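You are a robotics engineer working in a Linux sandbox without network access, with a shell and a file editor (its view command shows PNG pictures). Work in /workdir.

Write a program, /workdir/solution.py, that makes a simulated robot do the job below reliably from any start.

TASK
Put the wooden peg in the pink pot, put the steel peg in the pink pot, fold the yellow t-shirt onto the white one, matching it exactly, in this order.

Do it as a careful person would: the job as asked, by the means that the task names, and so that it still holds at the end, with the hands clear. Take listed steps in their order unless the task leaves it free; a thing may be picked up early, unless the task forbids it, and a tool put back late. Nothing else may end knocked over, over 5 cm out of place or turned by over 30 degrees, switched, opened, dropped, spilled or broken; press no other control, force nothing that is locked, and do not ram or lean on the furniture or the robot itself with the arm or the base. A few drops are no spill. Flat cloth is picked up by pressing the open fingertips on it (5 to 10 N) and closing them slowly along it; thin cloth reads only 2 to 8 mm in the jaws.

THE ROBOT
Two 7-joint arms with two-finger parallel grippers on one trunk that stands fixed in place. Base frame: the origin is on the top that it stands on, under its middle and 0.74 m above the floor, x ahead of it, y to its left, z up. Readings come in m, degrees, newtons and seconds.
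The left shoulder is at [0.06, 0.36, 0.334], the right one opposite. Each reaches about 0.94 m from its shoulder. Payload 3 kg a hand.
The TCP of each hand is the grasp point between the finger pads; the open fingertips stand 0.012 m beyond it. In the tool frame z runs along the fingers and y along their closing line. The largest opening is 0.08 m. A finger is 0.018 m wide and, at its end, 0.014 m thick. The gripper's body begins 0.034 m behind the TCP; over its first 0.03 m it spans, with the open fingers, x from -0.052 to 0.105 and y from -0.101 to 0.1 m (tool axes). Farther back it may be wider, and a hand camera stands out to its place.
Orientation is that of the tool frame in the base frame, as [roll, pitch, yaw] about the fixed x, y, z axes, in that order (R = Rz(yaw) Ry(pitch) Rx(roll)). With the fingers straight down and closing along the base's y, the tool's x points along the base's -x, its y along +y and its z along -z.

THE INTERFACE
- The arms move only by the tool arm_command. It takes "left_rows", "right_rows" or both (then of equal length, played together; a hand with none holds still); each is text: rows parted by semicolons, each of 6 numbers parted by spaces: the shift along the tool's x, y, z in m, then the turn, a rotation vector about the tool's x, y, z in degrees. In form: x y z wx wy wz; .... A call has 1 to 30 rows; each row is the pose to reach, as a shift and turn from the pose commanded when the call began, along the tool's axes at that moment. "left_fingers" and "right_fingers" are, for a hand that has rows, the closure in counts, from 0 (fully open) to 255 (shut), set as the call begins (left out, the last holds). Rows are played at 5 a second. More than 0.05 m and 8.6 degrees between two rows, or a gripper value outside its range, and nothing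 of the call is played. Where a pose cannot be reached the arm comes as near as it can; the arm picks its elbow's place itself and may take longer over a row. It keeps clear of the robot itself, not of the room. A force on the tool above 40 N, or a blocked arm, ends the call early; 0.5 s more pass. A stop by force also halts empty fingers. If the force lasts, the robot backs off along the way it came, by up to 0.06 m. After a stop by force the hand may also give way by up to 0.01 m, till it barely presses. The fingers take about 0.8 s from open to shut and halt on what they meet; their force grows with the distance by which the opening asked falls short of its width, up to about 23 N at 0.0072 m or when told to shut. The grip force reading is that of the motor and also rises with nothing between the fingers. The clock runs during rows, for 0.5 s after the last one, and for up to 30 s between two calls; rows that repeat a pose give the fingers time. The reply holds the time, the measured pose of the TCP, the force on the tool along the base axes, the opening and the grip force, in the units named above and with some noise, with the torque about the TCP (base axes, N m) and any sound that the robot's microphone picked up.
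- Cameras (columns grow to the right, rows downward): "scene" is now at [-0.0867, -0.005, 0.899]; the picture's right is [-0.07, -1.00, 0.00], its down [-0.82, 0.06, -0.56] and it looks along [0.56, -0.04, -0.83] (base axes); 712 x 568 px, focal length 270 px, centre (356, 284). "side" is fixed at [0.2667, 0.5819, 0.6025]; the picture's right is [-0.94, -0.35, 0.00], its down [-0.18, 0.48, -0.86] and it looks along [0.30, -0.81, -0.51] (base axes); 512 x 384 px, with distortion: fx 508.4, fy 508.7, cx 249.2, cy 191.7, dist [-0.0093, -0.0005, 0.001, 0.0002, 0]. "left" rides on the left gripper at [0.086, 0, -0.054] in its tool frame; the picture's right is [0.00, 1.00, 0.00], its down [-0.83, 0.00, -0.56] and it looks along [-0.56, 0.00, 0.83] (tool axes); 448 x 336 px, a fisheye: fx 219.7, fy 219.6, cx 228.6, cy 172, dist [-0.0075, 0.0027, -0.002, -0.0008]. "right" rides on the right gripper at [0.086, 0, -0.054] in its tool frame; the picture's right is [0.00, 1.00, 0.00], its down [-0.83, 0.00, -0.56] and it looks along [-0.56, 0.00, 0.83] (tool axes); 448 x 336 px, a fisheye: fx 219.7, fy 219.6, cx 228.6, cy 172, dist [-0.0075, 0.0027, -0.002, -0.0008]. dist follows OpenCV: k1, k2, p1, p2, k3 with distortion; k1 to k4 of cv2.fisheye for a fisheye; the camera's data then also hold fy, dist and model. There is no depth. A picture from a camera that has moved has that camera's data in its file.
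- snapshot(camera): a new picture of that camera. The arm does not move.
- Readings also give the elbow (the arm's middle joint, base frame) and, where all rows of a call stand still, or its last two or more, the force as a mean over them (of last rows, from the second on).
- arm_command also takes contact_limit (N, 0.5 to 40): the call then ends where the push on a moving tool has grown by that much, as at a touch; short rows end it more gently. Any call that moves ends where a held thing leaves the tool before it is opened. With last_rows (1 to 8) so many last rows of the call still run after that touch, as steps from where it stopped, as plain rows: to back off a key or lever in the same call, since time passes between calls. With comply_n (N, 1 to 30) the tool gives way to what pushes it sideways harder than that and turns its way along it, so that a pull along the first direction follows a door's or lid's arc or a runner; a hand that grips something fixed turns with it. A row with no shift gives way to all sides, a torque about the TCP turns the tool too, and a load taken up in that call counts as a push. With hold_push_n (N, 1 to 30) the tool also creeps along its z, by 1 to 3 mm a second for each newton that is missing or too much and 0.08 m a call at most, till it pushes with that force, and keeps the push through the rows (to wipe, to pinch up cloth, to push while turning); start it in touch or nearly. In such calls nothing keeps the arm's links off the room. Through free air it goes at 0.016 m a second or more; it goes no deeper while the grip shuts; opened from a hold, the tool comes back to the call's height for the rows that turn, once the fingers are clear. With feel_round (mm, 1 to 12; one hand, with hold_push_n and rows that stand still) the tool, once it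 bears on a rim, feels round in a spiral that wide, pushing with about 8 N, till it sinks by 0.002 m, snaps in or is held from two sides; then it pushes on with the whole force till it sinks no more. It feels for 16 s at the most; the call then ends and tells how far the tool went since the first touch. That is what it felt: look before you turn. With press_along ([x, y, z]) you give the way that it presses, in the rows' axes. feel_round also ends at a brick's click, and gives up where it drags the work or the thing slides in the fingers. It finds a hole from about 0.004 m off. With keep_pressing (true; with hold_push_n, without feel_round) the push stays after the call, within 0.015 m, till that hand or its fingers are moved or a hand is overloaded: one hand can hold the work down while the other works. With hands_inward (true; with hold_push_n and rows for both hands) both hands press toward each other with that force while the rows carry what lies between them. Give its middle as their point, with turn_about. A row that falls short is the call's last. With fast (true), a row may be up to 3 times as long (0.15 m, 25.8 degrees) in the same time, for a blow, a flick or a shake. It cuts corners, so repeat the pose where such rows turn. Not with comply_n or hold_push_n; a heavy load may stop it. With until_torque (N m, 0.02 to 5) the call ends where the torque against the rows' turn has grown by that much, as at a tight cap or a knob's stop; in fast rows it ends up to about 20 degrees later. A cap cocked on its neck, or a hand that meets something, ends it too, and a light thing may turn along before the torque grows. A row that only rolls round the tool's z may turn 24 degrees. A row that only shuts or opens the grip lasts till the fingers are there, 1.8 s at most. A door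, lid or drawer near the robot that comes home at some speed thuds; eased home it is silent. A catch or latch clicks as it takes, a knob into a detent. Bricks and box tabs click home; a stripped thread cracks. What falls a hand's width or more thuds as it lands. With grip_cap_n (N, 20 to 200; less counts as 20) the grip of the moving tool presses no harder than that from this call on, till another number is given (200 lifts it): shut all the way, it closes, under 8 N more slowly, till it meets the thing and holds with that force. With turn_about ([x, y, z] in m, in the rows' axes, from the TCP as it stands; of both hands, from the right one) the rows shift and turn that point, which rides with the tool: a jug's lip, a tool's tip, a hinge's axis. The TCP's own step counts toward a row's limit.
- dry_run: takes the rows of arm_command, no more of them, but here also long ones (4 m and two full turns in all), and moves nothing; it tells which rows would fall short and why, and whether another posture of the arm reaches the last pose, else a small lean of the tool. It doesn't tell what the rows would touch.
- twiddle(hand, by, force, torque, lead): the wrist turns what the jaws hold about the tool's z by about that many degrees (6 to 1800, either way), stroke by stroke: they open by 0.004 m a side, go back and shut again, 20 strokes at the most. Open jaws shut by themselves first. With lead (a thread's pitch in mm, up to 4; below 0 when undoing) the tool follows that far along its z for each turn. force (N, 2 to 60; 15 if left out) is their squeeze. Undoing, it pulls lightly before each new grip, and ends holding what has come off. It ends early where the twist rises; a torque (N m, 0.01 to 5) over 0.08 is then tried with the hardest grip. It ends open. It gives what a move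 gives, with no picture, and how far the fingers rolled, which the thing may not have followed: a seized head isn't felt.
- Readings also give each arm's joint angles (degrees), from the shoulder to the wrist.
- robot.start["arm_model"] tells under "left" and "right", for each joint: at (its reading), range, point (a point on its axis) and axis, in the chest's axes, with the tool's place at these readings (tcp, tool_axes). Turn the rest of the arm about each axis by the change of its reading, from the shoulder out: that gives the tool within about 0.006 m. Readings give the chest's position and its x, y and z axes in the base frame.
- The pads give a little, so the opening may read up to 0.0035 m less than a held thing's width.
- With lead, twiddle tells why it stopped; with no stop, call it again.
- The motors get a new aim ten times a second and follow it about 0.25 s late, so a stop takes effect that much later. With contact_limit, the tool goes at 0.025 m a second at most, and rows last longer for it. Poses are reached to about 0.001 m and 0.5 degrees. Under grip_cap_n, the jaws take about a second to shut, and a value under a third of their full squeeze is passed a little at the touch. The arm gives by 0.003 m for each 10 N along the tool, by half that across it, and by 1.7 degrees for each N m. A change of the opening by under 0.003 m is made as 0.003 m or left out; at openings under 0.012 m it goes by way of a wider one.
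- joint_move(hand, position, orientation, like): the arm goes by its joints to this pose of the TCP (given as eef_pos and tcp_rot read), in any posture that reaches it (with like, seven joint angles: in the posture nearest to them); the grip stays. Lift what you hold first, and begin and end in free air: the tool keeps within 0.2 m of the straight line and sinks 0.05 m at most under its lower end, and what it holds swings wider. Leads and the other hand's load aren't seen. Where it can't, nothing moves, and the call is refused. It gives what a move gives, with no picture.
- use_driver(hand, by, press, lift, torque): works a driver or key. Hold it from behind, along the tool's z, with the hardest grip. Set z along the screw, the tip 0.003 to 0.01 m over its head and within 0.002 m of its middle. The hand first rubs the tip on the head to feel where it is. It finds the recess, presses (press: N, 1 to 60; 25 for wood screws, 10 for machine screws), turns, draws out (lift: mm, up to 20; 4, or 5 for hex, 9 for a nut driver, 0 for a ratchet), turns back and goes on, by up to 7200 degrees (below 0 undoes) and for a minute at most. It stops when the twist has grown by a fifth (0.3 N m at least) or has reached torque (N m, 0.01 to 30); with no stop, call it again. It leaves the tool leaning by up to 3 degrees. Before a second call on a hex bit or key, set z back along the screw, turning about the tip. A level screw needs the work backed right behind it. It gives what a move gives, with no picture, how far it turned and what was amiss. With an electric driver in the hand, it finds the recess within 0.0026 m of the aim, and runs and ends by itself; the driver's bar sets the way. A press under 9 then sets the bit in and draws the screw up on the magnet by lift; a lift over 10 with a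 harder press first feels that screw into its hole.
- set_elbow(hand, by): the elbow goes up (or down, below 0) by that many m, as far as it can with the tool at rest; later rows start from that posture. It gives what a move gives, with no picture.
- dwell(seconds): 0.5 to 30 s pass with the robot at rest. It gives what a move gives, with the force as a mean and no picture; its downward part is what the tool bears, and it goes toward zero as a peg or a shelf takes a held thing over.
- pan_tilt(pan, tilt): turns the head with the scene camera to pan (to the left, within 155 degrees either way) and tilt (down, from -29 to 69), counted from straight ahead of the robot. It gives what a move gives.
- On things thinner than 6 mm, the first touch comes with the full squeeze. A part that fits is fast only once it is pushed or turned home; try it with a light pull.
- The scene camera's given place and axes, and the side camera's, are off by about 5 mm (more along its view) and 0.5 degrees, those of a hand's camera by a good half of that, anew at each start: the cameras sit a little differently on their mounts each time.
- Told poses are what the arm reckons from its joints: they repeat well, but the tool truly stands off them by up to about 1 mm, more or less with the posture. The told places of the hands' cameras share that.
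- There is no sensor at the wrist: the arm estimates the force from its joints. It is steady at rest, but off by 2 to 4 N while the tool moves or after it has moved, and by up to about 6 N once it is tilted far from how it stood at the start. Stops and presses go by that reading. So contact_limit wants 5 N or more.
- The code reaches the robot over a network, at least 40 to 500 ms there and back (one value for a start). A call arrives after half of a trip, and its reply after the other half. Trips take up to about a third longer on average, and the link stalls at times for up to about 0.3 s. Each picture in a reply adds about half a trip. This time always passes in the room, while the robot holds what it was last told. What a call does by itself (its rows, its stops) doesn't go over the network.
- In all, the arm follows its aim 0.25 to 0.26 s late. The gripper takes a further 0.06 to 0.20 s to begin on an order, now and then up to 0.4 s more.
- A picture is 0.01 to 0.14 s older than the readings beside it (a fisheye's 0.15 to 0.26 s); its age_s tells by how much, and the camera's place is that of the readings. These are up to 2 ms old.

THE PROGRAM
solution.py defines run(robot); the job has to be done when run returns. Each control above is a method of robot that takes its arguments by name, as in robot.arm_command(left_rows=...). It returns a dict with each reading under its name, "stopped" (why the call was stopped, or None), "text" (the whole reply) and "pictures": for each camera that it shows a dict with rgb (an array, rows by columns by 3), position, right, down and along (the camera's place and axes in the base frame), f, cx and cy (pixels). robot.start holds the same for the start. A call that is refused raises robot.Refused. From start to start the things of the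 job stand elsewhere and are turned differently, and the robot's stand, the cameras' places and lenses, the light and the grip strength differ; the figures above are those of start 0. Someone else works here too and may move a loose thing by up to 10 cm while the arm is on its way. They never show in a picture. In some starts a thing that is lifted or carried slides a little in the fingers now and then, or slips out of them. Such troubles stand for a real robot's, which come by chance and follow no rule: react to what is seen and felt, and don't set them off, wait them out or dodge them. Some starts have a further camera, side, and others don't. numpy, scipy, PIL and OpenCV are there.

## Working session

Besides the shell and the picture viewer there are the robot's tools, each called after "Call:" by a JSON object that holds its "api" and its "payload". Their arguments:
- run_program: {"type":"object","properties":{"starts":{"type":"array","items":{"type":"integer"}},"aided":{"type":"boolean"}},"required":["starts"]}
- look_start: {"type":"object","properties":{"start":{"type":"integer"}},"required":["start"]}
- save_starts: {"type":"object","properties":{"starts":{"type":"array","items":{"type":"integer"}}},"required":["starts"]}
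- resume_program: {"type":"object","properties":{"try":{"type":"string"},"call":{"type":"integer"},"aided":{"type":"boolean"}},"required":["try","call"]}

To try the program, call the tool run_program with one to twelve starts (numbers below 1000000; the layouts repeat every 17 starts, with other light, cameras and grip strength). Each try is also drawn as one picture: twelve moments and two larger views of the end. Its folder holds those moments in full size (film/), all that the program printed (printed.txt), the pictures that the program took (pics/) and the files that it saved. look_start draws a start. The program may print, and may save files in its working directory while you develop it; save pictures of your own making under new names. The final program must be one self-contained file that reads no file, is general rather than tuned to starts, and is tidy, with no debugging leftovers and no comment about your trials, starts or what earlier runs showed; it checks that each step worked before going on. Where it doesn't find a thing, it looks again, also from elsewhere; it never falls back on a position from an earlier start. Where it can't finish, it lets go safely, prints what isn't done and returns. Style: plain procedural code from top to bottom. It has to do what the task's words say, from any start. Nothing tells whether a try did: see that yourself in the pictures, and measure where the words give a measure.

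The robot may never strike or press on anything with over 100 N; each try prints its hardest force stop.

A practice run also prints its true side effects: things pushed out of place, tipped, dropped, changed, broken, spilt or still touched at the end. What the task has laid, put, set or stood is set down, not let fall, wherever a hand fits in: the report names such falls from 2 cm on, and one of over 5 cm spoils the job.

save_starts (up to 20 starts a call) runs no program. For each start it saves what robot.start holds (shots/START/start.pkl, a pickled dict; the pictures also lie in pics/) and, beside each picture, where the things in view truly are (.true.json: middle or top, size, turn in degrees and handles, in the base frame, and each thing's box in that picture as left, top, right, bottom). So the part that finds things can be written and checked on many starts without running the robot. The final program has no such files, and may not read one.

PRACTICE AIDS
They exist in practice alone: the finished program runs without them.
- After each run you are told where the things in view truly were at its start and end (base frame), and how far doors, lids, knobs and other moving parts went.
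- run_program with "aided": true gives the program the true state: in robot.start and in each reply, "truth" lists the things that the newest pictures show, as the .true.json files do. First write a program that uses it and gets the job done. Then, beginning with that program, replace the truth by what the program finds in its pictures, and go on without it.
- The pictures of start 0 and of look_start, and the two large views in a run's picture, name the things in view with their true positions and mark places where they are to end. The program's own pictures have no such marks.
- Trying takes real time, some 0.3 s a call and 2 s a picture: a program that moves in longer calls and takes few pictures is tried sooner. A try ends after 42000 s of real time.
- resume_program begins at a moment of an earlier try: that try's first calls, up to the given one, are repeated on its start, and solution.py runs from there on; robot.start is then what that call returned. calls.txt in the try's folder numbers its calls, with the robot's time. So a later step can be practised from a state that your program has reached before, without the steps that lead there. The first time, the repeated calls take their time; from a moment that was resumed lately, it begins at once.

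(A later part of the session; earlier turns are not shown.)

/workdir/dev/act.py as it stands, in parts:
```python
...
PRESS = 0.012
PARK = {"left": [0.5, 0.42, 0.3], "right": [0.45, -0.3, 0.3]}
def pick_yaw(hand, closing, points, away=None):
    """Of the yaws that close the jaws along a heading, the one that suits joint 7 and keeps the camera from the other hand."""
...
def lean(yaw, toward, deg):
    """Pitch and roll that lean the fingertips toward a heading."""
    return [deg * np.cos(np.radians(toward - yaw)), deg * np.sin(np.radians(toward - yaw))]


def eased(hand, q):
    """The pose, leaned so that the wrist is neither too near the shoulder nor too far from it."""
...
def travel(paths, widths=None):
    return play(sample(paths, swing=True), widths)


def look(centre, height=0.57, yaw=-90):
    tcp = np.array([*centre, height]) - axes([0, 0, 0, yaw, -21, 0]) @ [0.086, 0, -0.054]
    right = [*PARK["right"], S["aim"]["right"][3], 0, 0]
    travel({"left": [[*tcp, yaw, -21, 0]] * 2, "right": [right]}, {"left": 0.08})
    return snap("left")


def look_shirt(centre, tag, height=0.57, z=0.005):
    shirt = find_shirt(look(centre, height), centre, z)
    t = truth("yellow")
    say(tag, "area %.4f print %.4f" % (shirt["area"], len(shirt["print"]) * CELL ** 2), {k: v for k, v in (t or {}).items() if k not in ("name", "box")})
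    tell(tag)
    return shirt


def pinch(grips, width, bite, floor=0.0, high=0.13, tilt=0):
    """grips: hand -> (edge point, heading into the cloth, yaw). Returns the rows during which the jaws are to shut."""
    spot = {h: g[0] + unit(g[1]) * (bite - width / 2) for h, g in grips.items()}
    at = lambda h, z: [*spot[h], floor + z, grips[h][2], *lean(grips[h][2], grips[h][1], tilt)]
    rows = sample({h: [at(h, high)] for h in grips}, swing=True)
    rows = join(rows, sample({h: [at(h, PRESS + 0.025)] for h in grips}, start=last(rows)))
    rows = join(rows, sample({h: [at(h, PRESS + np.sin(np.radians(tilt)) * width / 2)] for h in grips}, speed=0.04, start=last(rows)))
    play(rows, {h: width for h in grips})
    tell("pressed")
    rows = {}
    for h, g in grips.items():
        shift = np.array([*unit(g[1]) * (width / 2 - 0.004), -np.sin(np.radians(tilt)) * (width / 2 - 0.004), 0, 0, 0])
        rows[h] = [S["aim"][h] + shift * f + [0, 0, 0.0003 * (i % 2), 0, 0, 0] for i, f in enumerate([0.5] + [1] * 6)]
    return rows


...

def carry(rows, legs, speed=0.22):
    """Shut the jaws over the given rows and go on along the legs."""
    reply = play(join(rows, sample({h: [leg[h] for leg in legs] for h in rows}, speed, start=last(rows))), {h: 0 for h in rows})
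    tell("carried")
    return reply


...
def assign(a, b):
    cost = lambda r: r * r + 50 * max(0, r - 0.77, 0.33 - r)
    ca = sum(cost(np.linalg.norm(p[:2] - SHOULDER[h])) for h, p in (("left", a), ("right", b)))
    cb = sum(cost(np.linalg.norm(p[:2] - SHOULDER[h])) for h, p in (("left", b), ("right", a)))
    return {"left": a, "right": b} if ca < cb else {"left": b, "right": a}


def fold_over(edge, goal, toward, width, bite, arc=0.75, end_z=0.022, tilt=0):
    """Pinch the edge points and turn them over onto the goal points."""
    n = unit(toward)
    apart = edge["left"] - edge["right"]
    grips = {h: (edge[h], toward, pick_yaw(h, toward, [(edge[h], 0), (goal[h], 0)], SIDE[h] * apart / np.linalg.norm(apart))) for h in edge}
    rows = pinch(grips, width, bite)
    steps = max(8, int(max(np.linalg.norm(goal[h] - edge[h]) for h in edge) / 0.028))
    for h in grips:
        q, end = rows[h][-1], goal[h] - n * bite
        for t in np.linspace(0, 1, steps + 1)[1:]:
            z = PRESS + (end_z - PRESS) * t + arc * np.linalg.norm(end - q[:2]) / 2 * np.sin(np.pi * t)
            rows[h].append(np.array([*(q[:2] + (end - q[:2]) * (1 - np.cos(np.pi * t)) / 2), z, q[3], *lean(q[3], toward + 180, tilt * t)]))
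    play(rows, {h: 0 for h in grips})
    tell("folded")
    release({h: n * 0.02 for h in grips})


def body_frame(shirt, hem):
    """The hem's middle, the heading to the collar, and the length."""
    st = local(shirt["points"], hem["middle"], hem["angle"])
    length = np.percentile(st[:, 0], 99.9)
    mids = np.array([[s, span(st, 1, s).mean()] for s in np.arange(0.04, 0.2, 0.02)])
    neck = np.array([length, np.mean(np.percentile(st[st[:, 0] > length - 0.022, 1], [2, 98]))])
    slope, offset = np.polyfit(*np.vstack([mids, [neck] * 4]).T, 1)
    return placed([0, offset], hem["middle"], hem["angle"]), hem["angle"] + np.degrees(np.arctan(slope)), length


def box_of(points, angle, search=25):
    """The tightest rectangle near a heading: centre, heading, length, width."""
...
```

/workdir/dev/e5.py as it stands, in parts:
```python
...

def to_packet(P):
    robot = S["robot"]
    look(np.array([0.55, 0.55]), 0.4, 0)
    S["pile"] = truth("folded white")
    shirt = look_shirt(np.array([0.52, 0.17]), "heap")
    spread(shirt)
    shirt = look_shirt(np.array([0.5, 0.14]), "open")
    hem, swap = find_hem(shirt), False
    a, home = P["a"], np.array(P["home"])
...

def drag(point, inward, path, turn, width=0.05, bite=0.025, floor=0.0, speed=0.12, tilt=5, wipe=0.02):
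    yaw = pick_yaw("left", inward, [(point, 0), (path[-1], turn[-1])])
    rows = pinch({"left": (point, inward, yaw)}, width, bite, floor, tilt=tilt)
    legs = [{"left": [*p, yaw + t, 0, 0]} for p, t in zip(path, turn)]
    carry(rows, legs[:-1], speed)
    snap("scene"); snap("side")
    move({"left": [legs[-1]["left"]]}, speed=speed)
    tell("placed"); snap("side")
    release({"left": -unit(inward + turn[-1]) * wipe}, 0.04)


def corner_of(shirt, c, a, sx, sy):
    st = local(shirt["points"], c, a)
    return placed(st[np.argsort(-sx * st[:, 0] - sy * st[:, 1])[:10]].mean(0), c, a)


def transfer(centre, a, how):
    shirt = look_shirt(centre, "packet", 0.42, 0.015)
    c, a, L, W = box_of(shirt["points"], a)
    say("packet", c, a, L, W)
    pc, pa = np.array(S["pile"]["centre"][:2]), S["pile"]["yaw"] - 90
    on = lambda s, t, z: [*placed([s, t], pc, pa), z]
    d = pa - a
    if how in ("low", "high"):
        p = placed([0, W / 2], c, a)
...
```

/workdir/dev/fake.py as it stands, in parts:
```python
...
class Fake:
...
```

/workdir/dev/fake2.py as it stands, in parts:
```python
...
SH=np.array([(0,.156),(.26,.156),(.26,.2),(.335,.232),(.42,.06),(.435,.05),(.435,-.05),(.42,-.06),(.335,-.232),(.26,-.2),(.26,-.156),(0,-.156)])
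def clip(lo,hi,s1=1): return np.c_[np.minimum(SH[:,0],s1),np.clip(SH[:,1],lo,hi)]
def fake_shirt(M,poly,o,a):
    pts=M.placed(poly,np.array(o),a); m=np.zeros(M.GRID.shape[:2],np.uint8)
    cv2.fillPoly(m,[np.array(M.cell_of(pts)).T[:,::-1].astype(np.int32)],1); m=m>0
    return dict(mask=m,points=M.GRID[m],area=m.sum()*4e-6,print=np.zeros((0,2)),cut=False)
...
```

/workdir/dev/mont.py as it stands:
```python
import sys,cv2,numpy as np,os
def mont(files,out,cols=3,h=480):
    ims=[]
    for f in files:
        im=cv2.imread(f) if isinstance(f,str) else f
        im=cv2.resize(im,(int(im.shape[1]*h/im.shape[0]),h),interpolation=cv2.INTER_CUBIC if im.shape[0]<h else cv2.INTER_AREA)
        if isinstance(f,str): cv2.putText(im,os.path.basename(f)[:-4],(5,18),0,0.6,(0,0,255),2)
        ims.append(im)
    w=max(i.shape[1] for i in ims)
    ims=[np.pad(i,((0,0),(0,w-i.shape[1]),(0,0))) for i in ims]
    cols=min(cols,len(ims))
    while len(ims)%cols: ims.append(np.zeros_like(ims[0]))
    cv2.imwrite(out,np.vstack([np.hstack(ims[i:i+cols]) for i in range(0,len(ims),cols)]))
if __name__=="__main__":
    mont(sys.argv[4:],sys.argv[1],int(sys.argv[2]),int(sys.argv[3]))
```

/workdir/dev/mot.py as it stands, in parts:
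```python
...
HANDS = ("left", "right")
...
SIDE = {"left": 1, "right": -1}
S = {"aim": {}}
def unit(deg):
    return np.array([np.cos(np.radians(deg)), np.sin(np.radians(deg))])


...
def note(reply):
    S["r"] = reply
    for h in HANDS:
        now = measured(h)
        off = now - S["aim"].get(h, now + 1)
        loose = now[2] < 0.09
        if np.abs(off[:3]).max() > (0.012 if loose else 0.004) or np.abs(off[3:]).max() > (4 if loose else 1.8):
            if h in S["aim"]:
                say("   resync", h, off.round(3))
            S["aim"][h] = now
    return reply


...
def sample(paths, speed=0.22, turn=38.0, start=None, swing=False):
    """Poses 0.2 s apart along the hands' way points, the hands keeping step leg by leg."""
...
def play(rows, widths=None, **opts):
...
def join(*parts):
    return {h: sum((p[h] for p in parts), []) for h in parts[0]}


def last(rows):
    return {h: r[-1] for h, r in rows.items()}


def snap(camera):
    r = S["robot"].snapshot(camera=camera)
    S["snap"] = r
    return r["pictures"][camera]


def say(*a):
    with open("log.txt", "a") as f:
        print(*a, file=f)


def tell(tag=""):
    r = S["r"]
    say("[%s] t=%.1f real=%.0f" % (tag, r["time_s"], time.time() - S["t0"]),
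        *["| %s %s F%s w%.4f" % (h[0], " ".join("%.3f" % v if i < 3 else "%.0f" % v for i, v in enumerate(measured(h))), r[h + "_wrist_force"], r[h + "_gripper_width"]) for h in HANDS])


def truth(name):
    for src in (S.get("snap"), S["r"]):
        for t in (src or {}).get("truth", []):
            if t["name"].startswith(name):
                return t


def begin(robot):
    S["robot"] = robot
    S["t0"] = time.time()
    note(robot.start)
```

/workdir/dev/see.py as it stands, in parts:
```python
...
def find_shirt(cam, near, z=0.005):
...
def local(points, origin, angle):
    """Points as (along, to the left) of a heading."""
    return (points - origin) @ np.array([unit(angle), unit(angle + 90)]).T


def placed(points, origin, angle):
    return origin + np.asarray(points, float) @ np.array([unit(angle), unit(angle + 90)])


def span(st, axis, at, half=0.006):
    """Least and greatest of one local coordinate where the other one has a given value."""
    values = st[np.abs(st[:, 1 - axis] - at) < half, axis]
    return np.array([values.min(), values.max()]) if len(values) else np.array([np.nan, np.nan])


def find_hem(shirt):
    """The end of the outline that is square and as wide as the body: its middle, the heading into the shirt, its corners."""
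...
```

View /workdir/v/m.png

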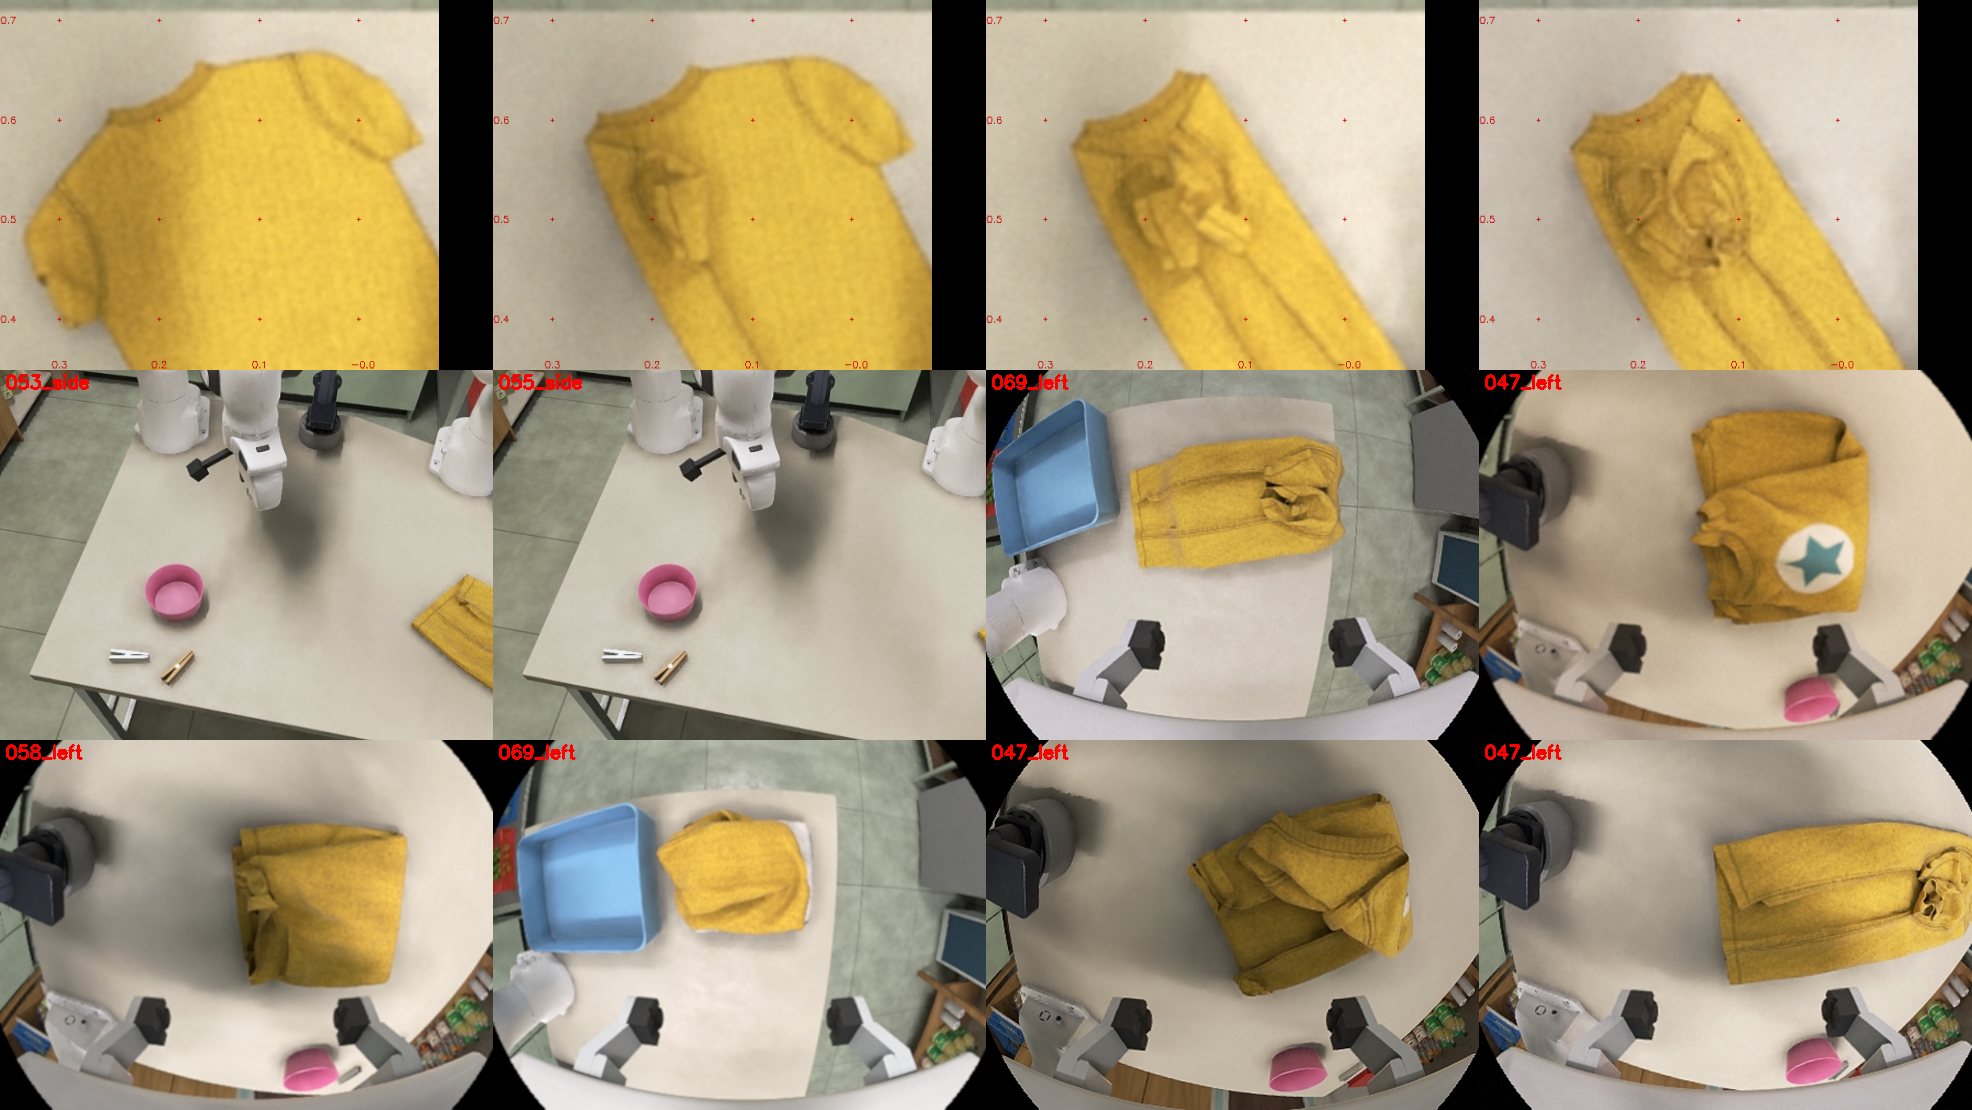

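```bash
cd /workdir && cat runs/006_start25/calls.txt | paste -sd' ' | fold -w 200; echo; cat runs/006_start4/calls.txt | paste -sd' ' | fold -w 200; cut -c1-150 runs/006_start4/log.txt | head -30 | grep "^\["; python3 dev/mont.py v/m.png 4 380 runs/006_start{8,4,2,5}/pics/01[0-3]_scene.png runs/006_start{14,4}/pics/02[0-2]_scene.png runs/006_start{2,5}/pics/02[0-2]_scene.png
```

```text
1 2.9 s arm_command 2 3.1 s snapshot 3 6.7 s arm_command 4 6.9 s snapshot 5 12.5 s arm_command 6 18.4 s arm_command 7 21.2 s arm_command 8 21.4 s snapshot 9 24.7 s arm_command 10 28.3 s arm_command 11
 31.6 s arm_command 12 31.8 s snapshot 13 36.3 s arm_command 14 42.0 s arm_command 15 42.2 s snapshot 16 46.5 s arm_command 17 49.5 s arm_command 18 52.7 s arm_command 19 52.9 s snapshot 20 58.4 s arm
_command 21 62.1 s arm_command 22 65.1 s arm_command 23 68.2 s arm_command 24 68.4 s snapshot 25 72.8 s arm_command 26 76.6 s arm_command 27 79.5 s arm_command 28 82.5 s arm_command 29 82.7 s snapshot
 30 89.1 s arm_command 31 94.7 s arm_command 32 98.3 s arm_command 33 100.2 s arm_command 34 100.5 s snapshot 35 106.4 s arm_command 36 113.4 s arm_command 37 115.1 s arm_command 38 115.4 s snapshot 3
9 115.8 s snapshot 40 118.1 s arm_command 41 118.3 s snapshot 42 121.4 s arm_command 43 125.0 s arm_command 44 125.2 s snapshot 45 125.7 s snapshot 46 126.1 s snapshot

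1 3.1 s arm_command 2 3.2 s snapshot 3 6.4 s arm_command 4 6.5 s snapshot 5 11.8 s arm_command 6 18.0 s arm_command 7 20.4 s arm_command 8 20.4 s snapshot 9 23.4 s arm_command 10 26.6 s arm_command 11
 29.7 s arm_command 12 29.8 s snapshot 13 33.9 s arm_command 14 39.4 s arm_command 15 39.5 s snapshot 16 44.0 s arm_command 17 46.8 s arm_command 18 50.6 s arm_command 19 50.6 s snapshot 20 55.8 s arm
_command 21 59.4 s arm_command 22 62.1 s arm_command 23 65.0 s arm_command 24 65.1 s snapshot 25 69.2 s arm_command 26 72.7 s arm_command 27 80.1 s arm_command 28 82.8 s arm_command 29 82.8 s snapshot
 30 88.8 s arm_command 31 93.8 s arm_command 32 96.7 s arm_command 33 98.2 s arm_command 34 98.2 s snapshot 35 101.9 s arm_command 36 108.1 s arm_command 37 108.2 s snapshot 38 108.3 s snapshot 39 110
.3 s arm_command 40 110.3 s snapshot 41 113.1 s arm_command 42 115.5 s arm_command 43 115.6 s snapshot 44 118.5 s arm_command 45 120.8 s arm_command 46 120.9 s snapshot 47 121.0 s snapshot 48 122.7 s 
arm_command 49 122.8 s snapshot 50 125.6 s arm_command 51 127.7 s arm_command 52 127.8 s snapshot 53 128.0 s snapshot 54 128.1 s snapshot
[heap] t=6.4 real=19 | l 0.519 0.109 0.489 -90 -21 0 F[0.0, 1.2, 0.8] w0.0799 | r 0.450 -0.300 0.300 0 -0 0 F[1.2, -1.6, -0.8] w0.0799
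[pressed] t=11.8 real=60 | l 0.478 0.266 0.016 -60 0 -0 F[-0.6, 1.6, 7.0] w0.0500 | r 0.585 0.083 0.015 120 0 -0 F[0.4, -0.1, 4.5] w0.0498
[carried] t=18.0 real=350 | l 0.370 0.320 0.380 -90 -1 -9 F[-1.6, 1.6, -0.1] w0.0027 | r 0.370 -0.041 0.380 90 -0 0 F[1.9, 0.7, 0.8] w0.0036
[stretched] t=20.4 real=430 | l 0.370 0.365 0.379 -90 -0 -10 F[-0.1, -3.7, 1.1] w0.0027 | r 0.369 -0.085 0.380 90 -0 0 F[1.4, 2.2, 0.1] w0.0036
[open] t=29.7 real=633 | l 0.499 0.079 0.489 -90 -21 -0 F[-0.1, 1.3, 2.0] w0.0799 | r 0.450 -0.300 0.300 90 -0 -0 F[4.1, 0.2, -0.9] w0.0496
[pressed] t=33.9 real=665 | l 0.373 0.238 0.015 -84 -0 0 F[-1.9, 1.3, 8.8] w0.0343 | r 0.404 -0.041 0.014 96 -0 -0 F[0.3, -2.7, 10.0] w0.0353
[carried] t=39.4 real=806 | l 0.573 0.317 0.480 -62 -0 10 F[1.2, 0.7, -0.6] w0.0034 | r 0.704 0.068 0.480 118 2 -34 F[0.7, 0.7, -0.9] w0.0027
[laid] t=44.0 real=925 | l 0.203 0.119 0.025 -62 -18 -1 F[-0.6, 2.2, 1.1] w0.0034 | r 0.334 -0.129 0.026 118 0 0 F[1.5, 1.3, -0.6] w0.0027
[flat] t=50.6 real=996 | l 0.444 0.028 0.489 -90 -21 0 F[0.0, 0.8, 2.2] w0.0799 | r 0.450 -0.300 0.300 118 0 -0 F[1.0, -0.9, 0.4] w0.0307
[pressed] t=55.8 real=1035 | l 0.469 0.315 0.015 -150 -0 0 F[1.1, 1.2, 8.2] w0.0354 | r 0.197 0.136 0.014 30 -0 -0 F[2.9, -1.2, 4.7] w0.0357
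[folded] t=59.4 real=1132 | l 0.538 0.164 0.022 -150 0 0 F[0.0, 2.3, 2.2] w0.0022 | r 0.262 0.024 0.023 30 -0 -0 F[0.7, -0.7, 0.9] w0.0027
[side] t=65.0 real=1209 | l 0.444 0.029 0.489 -90 -21 0 F[-1.1, 2.1, 0.9] w0.0799 | r 0.450 -0.300 0.300 30 -0 0 F[1.3, -0.3, -0.2] w0.0295
[pressed] t=69.2 real=1244 | l 0.627 -0.040 0.015 -150 -0 -0 F[-0.7, 2.7, 8.9] w0.0351 | r 0.338 -0.140 0.014 30 0 1 F[-1.5, -1.5, 13.7] w0.0357
[folded] t=72.7 real=1339 | l 0.500 0.148 0.022 -150 -0 0 F[-0.8, 0.8, 2.2] w0.0024 | r 0.282 -0.046 0.022 30 0 0 F[2.3, -1.4, 1.2] w0.0022
[side] t=82.8 real=1582 | l 0.444 0.028 0.489 -90 -21 0 F[-0.3, 1.9, 0.9] w0.0795 | r 0.450 -0.301 0.300 30 -0 0 F[0.9, -1.3, -0.6] w0.0302
[pressed] t=88.8 real=1623 | l 0.576 0.260 0.016 -60 0 -1 F[-1.9, 1.3, 12.2] w0.0498 | r 0.641 0.141 0.016 120 -0 0 F[2.2, -1.0, 5.6] w0.0504
[folded] t=93.8 real=1704 | l 0.237 0.055 0.030 -60 -0 0 F[-1.4, 1.2, 2.2] w0.0000 | r 0.309 -0.061 0.030 120 -0 0 F[0.9, -1.0, -0.3] w0.0000
```

View /workdir/v/m.png

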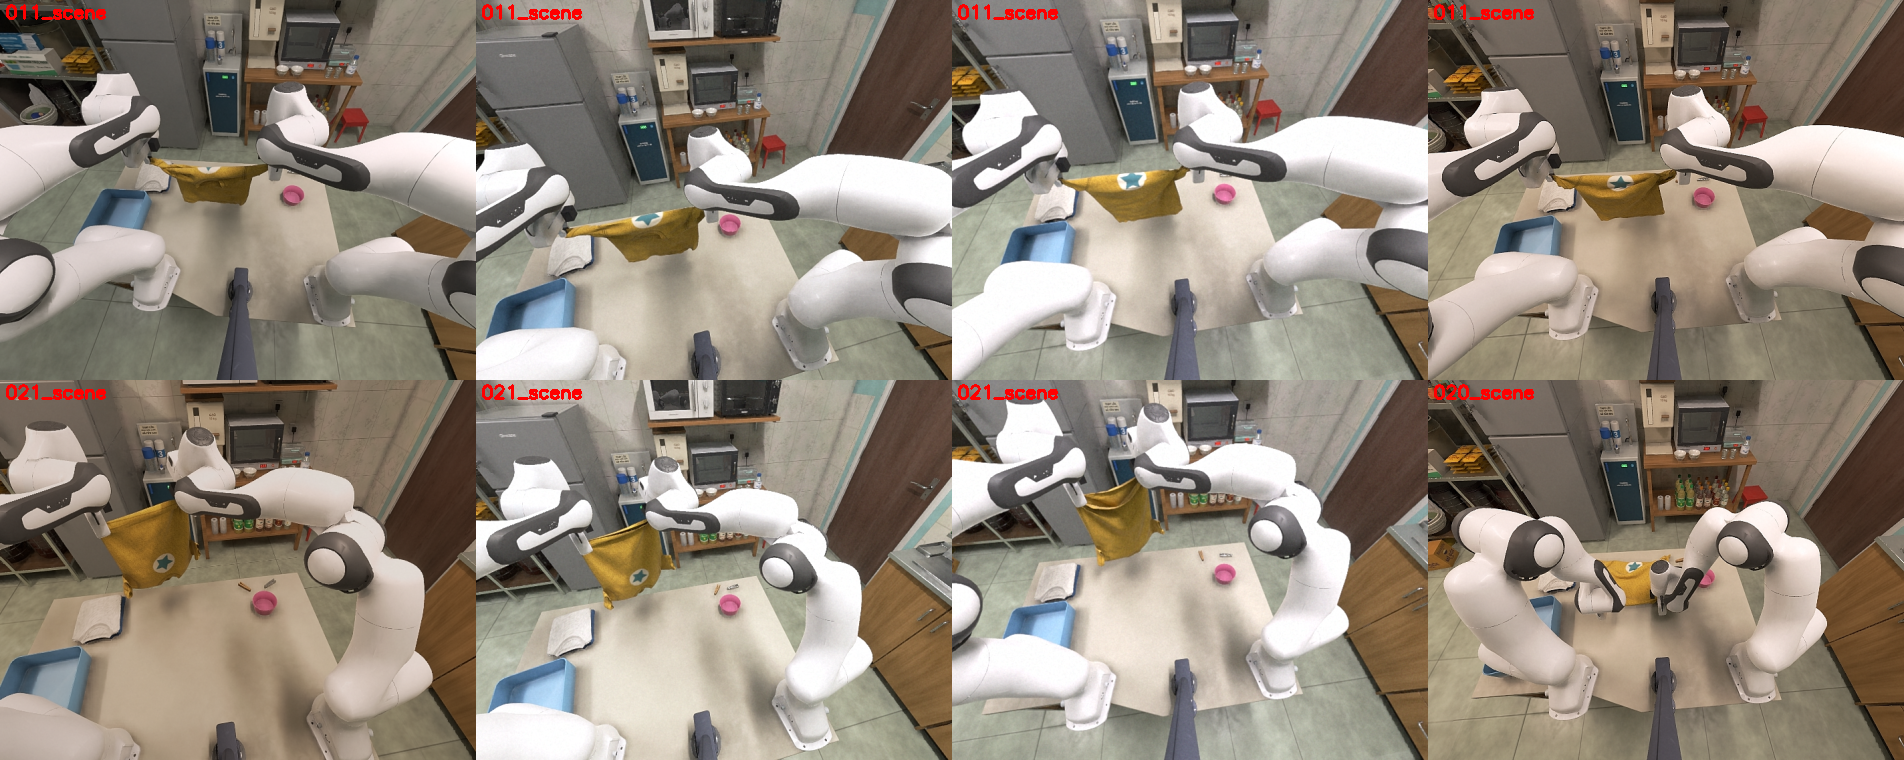

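```bash
cd /workdir && python3 - <<'E'
s=open('dev/mot.py').read()
s=s.replace('''say("   resync", h, off.round(3))''','''say("   resync", h, off.round(3), reply["text"].split("time_s")[0][:300].replace("\\n", " "))''')
open('dev/mot.py','w').write(s)
s=open('dev/act.py').read()
s=s.replace('''    right = [*PARK["right"], S["aim"]["right"][3], 0, 0]
''','''    right = [*PARK["right"], S["aim"]["right"][3], 0, 0]
    if np.linalg.norm((S["aim"]["left"] - S["aim"]["right"])[:2]) < 0.3:
        travel({"right": [right]})
''')
old=s[s.index('def pinch('):s.index('def carry(')]
new='''def pinch(grips, width, bite, floor=0.0, high=0.13, tilt=0, splay=0):
    """grips: hand -> (edge point, heading into the cloth, yaw). Returns the rows during which the jaws are to shut."""
    spot = {h: g[0] + unit(g[1]) * (bite - width / 2) for h, g in grips.items()}
    rise = np.sin(np.radians(tilt))
    at = lambda h, z: [*spot[h], floor + z, grips[h][2], *(np.array(lean(grips[h][2], grips[h][1], tilt)) + [splay, 0])]
    rows = sample({h: [at(h, high)] for h in grips}, swing=True)
    rows = join(rows, sample({h: [at(h, PRESS + 0.02)] for h in grips}, start=last(rows)))
    rows = join(rows, sample({h: [at(h, PRESS + rise * width / 2)] for h in grips}, speed=0.025, start=last(rows)))
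    play(rows, {h: width for h in grips})
    tell("pressed")
    rows = {}
    for h, g in grips.items():
        shift = np.array([*unit(g[1]) * (width / 2 - 0.004), -rise * (width / 2 - 0.004), 0, 0, 0])
        rows[h] = [S["aim"][h] + shift * f + [0, 0, 0.0003 * (i % 2), 0, 0, 0] for i, f in enumerate([0.5] + [1] * 5)]
    return rows


def release(wipe, width=0.03, up=0.1, rise=0.008, study=False):
    rows = {h: [S["aim"][h] + [0, 0, 0.0003 * (i % 2 + 1), 0, 0, 0] for i in range(4)] for h in wipe}
    if study:
        play(rows, {h: width for h in wipe})
        for h in wipe:
            snap(h)
        rows = {h: [S["aim"][h]] for h in wipe}
    rows = join(rows, sample({h: [rows[h][-1] + [*wipe[h], rise, 0, 0, 0]] for h in wipe}, speed=0.08, start=last(rows)))
    rows = join(rows, sample({h: [eased(h, [*rows[h][-1][:2], up + rows[h][-1][2], rows[h][-1][3], 0, 0])] for h in wipe}, start=last(rows)))
    play(rows, {h: width for h in wipe})
    if study:
        for h in wipe:
            snap(h)


'''
s=s.replace(old,new)
old=s[s.index('def fold_over('):s.index('def body_frame(')]
new='''def fold_over(edge, goal, toward, width=0.035, bite=0.02, arc=0.75, end_z=0.022, tilt=3, trail=0, splay=0, opening=0.03, wipe=0.02, rise=0.008, study=True):
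    """Pinch the edge points and turn them over onto the goal points."""
    n = unit(toward)
    apart = edge["left"] - edge["right"] if len(edge) == 2 else None
    grips = {h: (edge[h], toward, pick_yaw(h, toward, [(edge[h], 0), (goal[h], 0)], None if apart is None else SIDE[h] * apart / np.linalg.norm(apart))) for h in edge}
    rows = pinch(grips, width, bite, tilt=tilt, splay=splay)
    if study:
        for h in grips:
            snap(h)
        play(rows, {h: 0 for h in grips})
        tell("shut")
        for h in grips:
            snap(h)
        rows = {h: [S["aim"][h]] for h in grips}
    steps = max(8, int(max(np.linalg.norm(goal[h] - edge[h]) for h in edge) / 0.028))
    for h in grips:
        q, end = rows[h][-1], goal[h] - n * bite
        for t in np.linspace(0, 1, steps + 1)[1:]:
            z = q[2] + (end_z - q[2]) * t + arc * np.linalg.norm(end - q[:2]) / 2 * np.sin(np.pi * t)
            rows[h].append(np.array([*(q[:2] + (end - q[:2]) * (1 - np.cos(np.pi * t)) / 2), z, q[3], *(q[4:] + lean(q[3], toward + 180, (tilt + trail) * t))]))
    play(rows, {h: 0 for h in grips})
    tell("folded")
    if study:
        for h in grips:
            snap(h)
    release({h: n * wipe for h in grips}, opening, rise=rise, study=study)


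'''
s=s.replace(old,new)
open('dev/act.py','w').write(s)
e=open('dev/e5.py').read()
head=e[:e.index('def to_packet')]
tail=e[e.index('def drag('):e.index('def transfer(')]
open('dev/e6.py','w').write(head+tail+'''
def fold_sides(shirt, V):
    hem = find_hem(shirt)
    origin, a, length = body_frame(shirt, hem)
    centre = origin + unit(a) * 0.21
    for side, v in zip((1, -1), V):
        st = local(shirt["points"], origin, a)
        low = np.array([span(st, 0, side * 0.13)[0] + 0.016, span(st, 1, 0.025)[(side + 1) // 2]])
        upper = st[st[:, 0] > 0.23]
        tip = upper[np.argsort(-side * upper[:, 1] + 0.5 * upper[:, 0])[:12]].mean(0)
        tip[0] += 0.008
        tip[1] = span(st, 1, tip[0], 0.003)[(side + 1) // 2]
        aims = {tuple(low): [low[0], 2 * side * 0.09 - low[1]], tuple(tip): [tip[0] + 0.02, 2 * side * 0.089 - tip[1]]}
        edge = assign(placed(low, origin, a), placed(tip, origin, a))
        goal = {h: placed(aims[tuple(tip if local(edge[h], origin, a)[0] > 0.15 else low)], origin, a) for h in HANDS}
        say("tip", tip, v)
        fold_over(edge, goal, a - 90 * side, **v)
        shirt = look_shirt(centre, "side", 0.5)
    return shirt, origin, a


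def fold_half(shirt, origin, a, v, apart=0.06):
    st = local(shirt["points"], origin, a)
    mid = np.mean([span(st, 1, s).mean() for s in (0.05, 0.1, 0.15)])
    top = np.mean([span(st, 1, s).mean() for s in (0.3, 0.33, 0.36)])
    hem_s = span(st, 0, mid, 0.03)[0]
    neck_s = span(st, 0, top, 0.07)[1]
    edge, goal = {}, {}
    for h in (HANDS if apart else ["left"]):
        s = span(st, 0, top + SIDE[h] * apart)[1]
        edge[h] = placed([s, top + SIDE[h] * apart], origin, a)
        goal[h] = placed([hem_s - 0.015 + neck_s - s, mid + SIDE[h] * apart], origin, a)
    fold_over(edge, goal, a + 180, **v)
    return look_shirt(origin + unit(a) * 0.1, "packet", 0.42, 0.015)


def corner_first(shirt, a, pc, pa):
    c, a, L, W = box_of(shirt["points"], a)
    say("packet", c, a, L, W)
    on = lambda s, t, z: [*placed([s, t], pc, pa), z]
    d = pa - a
    p = corner_of(shirt, c, a, 1, 1)
    path = [[*(p + unit(a + 40) * 0.03), 0.035], on(0.03, -0.25, 0.035), on(0.03, -0.19, 0.04), on(0.03, -0.13, 0.085), on(0.04, 0.01, 0.085), on(L / 2 - 0.015, W / 2 - 0.04, 0.07)]
    drag(p, a + 220, path, [0, d + 25, d + 35, d + 40, d + 40, d + 20], bite=0.035, tilt=6)
    shirt = look_shirt(pc, "first", 0.42, 0.055)
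    c, a, _, _ = box_of(shirt["points"], pa + 25, 35)
    say("packet", c, a)
    p = corner_of(shirt, c, a, -1, 1)
    drag(p, a - 40, [[*p, 0.075], on(-L / 2 + 0.025, W / 2 - 0.02, 0.07)], [0, pa - a], bite=0.035, floor=0.042, tilt=6)
    look_shirt(pc, "end", 0.42, 0.055)
    say(truth("folded white"))


def run(robot):
    begin(robot)
    key = int(os.getcwd().split("start")[-1].split("_")[0])
    V = {25: [dict(bite=0.014, width=0.03, opening=0.06, wipe=0.0), dict(bite=0.02, trail=22, opening=0.012, wipe=0.04, rise=0.002, end_z=0.024)],
         4: [dict(bite=0.02, opening=0.035, wipe=0.05, rise=0, end_z=0.019), dict(bite=0.014, width=0.03, trail=22, opening=0.04, wipe=0.03, end_z=0.024)]}[key]
    shirt = find_shirt(snap("left"), np.array([0.45, 0.1]))
    shirt, origin, a = fold_sides(shirt, V)
    shirt = fold_half(shirt, origin, a, dict(bite=0.018, width=0.036, tilt=6, splay=8 * (key == 25), end_z=0.028, opening=0.045, wipe=0.025), 0.06 * (key == 25))
    pc, pa = {25: (np.array([0.552, 0.528]), 6), 4: (np.array([0.547, 0.546]), 10)}[key]
    corner_first(shirt, a, pc, pa)
''')
E
bash dev/mk.sh dev/mot.py dev/cam.py dev/see.py dev/act.py dev/e6.py
cat > dev/t4.py <<'E'
from fake2 import *
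for k in (25,4):
    import solution as M; importlib.reload(M)
    os.makedirs(f'/tmp/f_start{k}',exist_ok=True); os.chdir(f'/tmp/f_start{k}')
    R=np.array([(-.11,.09),(.11,.09),(.11,-.09),(-.11,-.09)])
    seq=[(p,(.25,-.01),28) for p in (SH,clip(-1,.09),clip(-.09,.09),clip(-.09,.09,.22))]+[(R,(.58,.5),30)]*6
    M.find_shirt=lambda *a,**kw: fake_shirt(M,*seq.pop(0))
    F=Fake(k%17); F.snapshot=lambda camera: dict(F.r,truth=F.truth)
    M.run(F); print(k,round(F.t),F.log[::3])
E
cd dev && python3 t4.py
```

```text
25 89 [(38.2, 'right', [0.66, 0.14, 0.13], -78, np.float64(0.79)), (38.2, 'right', [0.66, 0.14, 0.03], -78, np.float64(0.79)), (38.2, 'right', [0.66, 0.14, 0.02], -78, np.float64(0.79))]
4 86 []
```

Call:
{"api": "resume_program", "payload": {"try": "006_start25", "call": 19, "aided": true}}

```text
start 25: the program ran to its end; ended at 161 s after 73 calls; force stops 1, the hardest at 40 N; side effects: ws pile was pushed out of place; picture: runs/007_start25/film.png
truly, at the start (base frame, m): wooden peg middle [0.616, -0.16, 0.008], turned 155.0 degrees; pink pot middle [0.473, -0.251, 0.025], turned -40.0 degrees; steel peg middle [0.654, -0.275, 0.008], turned 90.0 degrees; yellow t-shirt middle [0.517, 0.161, 0.032], its own corners (two of the hem, then the upper outer ends) [[0.596, 0.165, 0.001], [0.524, 0.157, 0.001], [0.468, 0.259, 0.001], [0.572, 0.084, 0.001]], the middle of its top edge [0.433, 0.183, 0.005], 20% lying open; folded white t-shirt middle [0.552, 0.528, 0.031], turned 96.0 degrees; folded blue t-shirt middle [0.552, 0.521, 0.01], turned 93.0 degrees
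truly, at the end (base frame, m): wooden peg middle [0.616, -0.16, 0.008], turned 155.0 degrees; pink pot middle [0.473, -0.251, 0.025], turned -40.0 degrees; steel peg middle [0.654, -0.275, 0.008], turned 90.0 degrees; yellow t-shirt middle [0.669, 0.443, -0.019], its own corners (two of the hem, then the upper outer ends) [[0.551, 0.272, 0.011], [0.471, 0.422, 0.002], [0.742, 0.503, -0.074], [0.74, 0.453, -0.063]], the middle of its top edge [0.713, 0.575, -0.115], 38% lying open; folded white t-shirt middle [0.556, 0.569, 0.031], turned 137.0 degrees; folded blue t-shirt middle [0.554, 0.525, 0.01], turned 98.0 degrees
```

Call:
{"api": "resume_program", "payload": {"try": "006_start4", "call": 19, "aided": true}}

```text
start 4: the program ran to its end; ended at 137 s after 67 calls; force stops 2, the hardest at 73 N; side effects: none; picture: runs/008_start4/film.png
truly, at the start (base frame, m): wooden peg middle [0.647, -0.185, 0.008], turned 149.0 degrees; pink pot middle [0.515, -0.225, 0.025], turned 39.0 degrees; steel peg middle [0.645, -0.278, 0.008], turned 98.0 degrees; yellow t-shirt middle [0.517, 0.161, 0.032], its own corners (two of the hem, then the upper outer ends) [[0.596, 0.165, 0.001], [0.524, 0.157, 0.001], [0.468, 0.259, 0.001], [0.572, 0.084, 0.001]], the middle of its top edge [0.433, 0.183, 0.005], 20% lying open
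truly, at the end (base frame, m): wooden peg middle [0.647, -0.185, 0.008], turned 149.0 degrees; pink pot middle [0.515, -0.225, 0.025], turned 39.0 degrees; steel peg middle [0.645, -0.278, 0.008], turned 98.0 degrees; yellow t-shirt middle [0.643, 0.469, 0.002], its own corners (two of the hem, then the upper outer ends) [[0.469, 0.358, 0.016], [0.494, 0.355, 0.011], [0.732, 0.537, -0.042], [0.749, 0.458, -0.034]], the middle of its top edge [0.715, 0.587, -0.08], 36% lying open; folded white t-shirt middle [0.535, 0.546, 0.031], turned 100.0 degrees; folded blue t-shirt middle [0.535, 0.537, 0.01], turned 97.0 degrees
```

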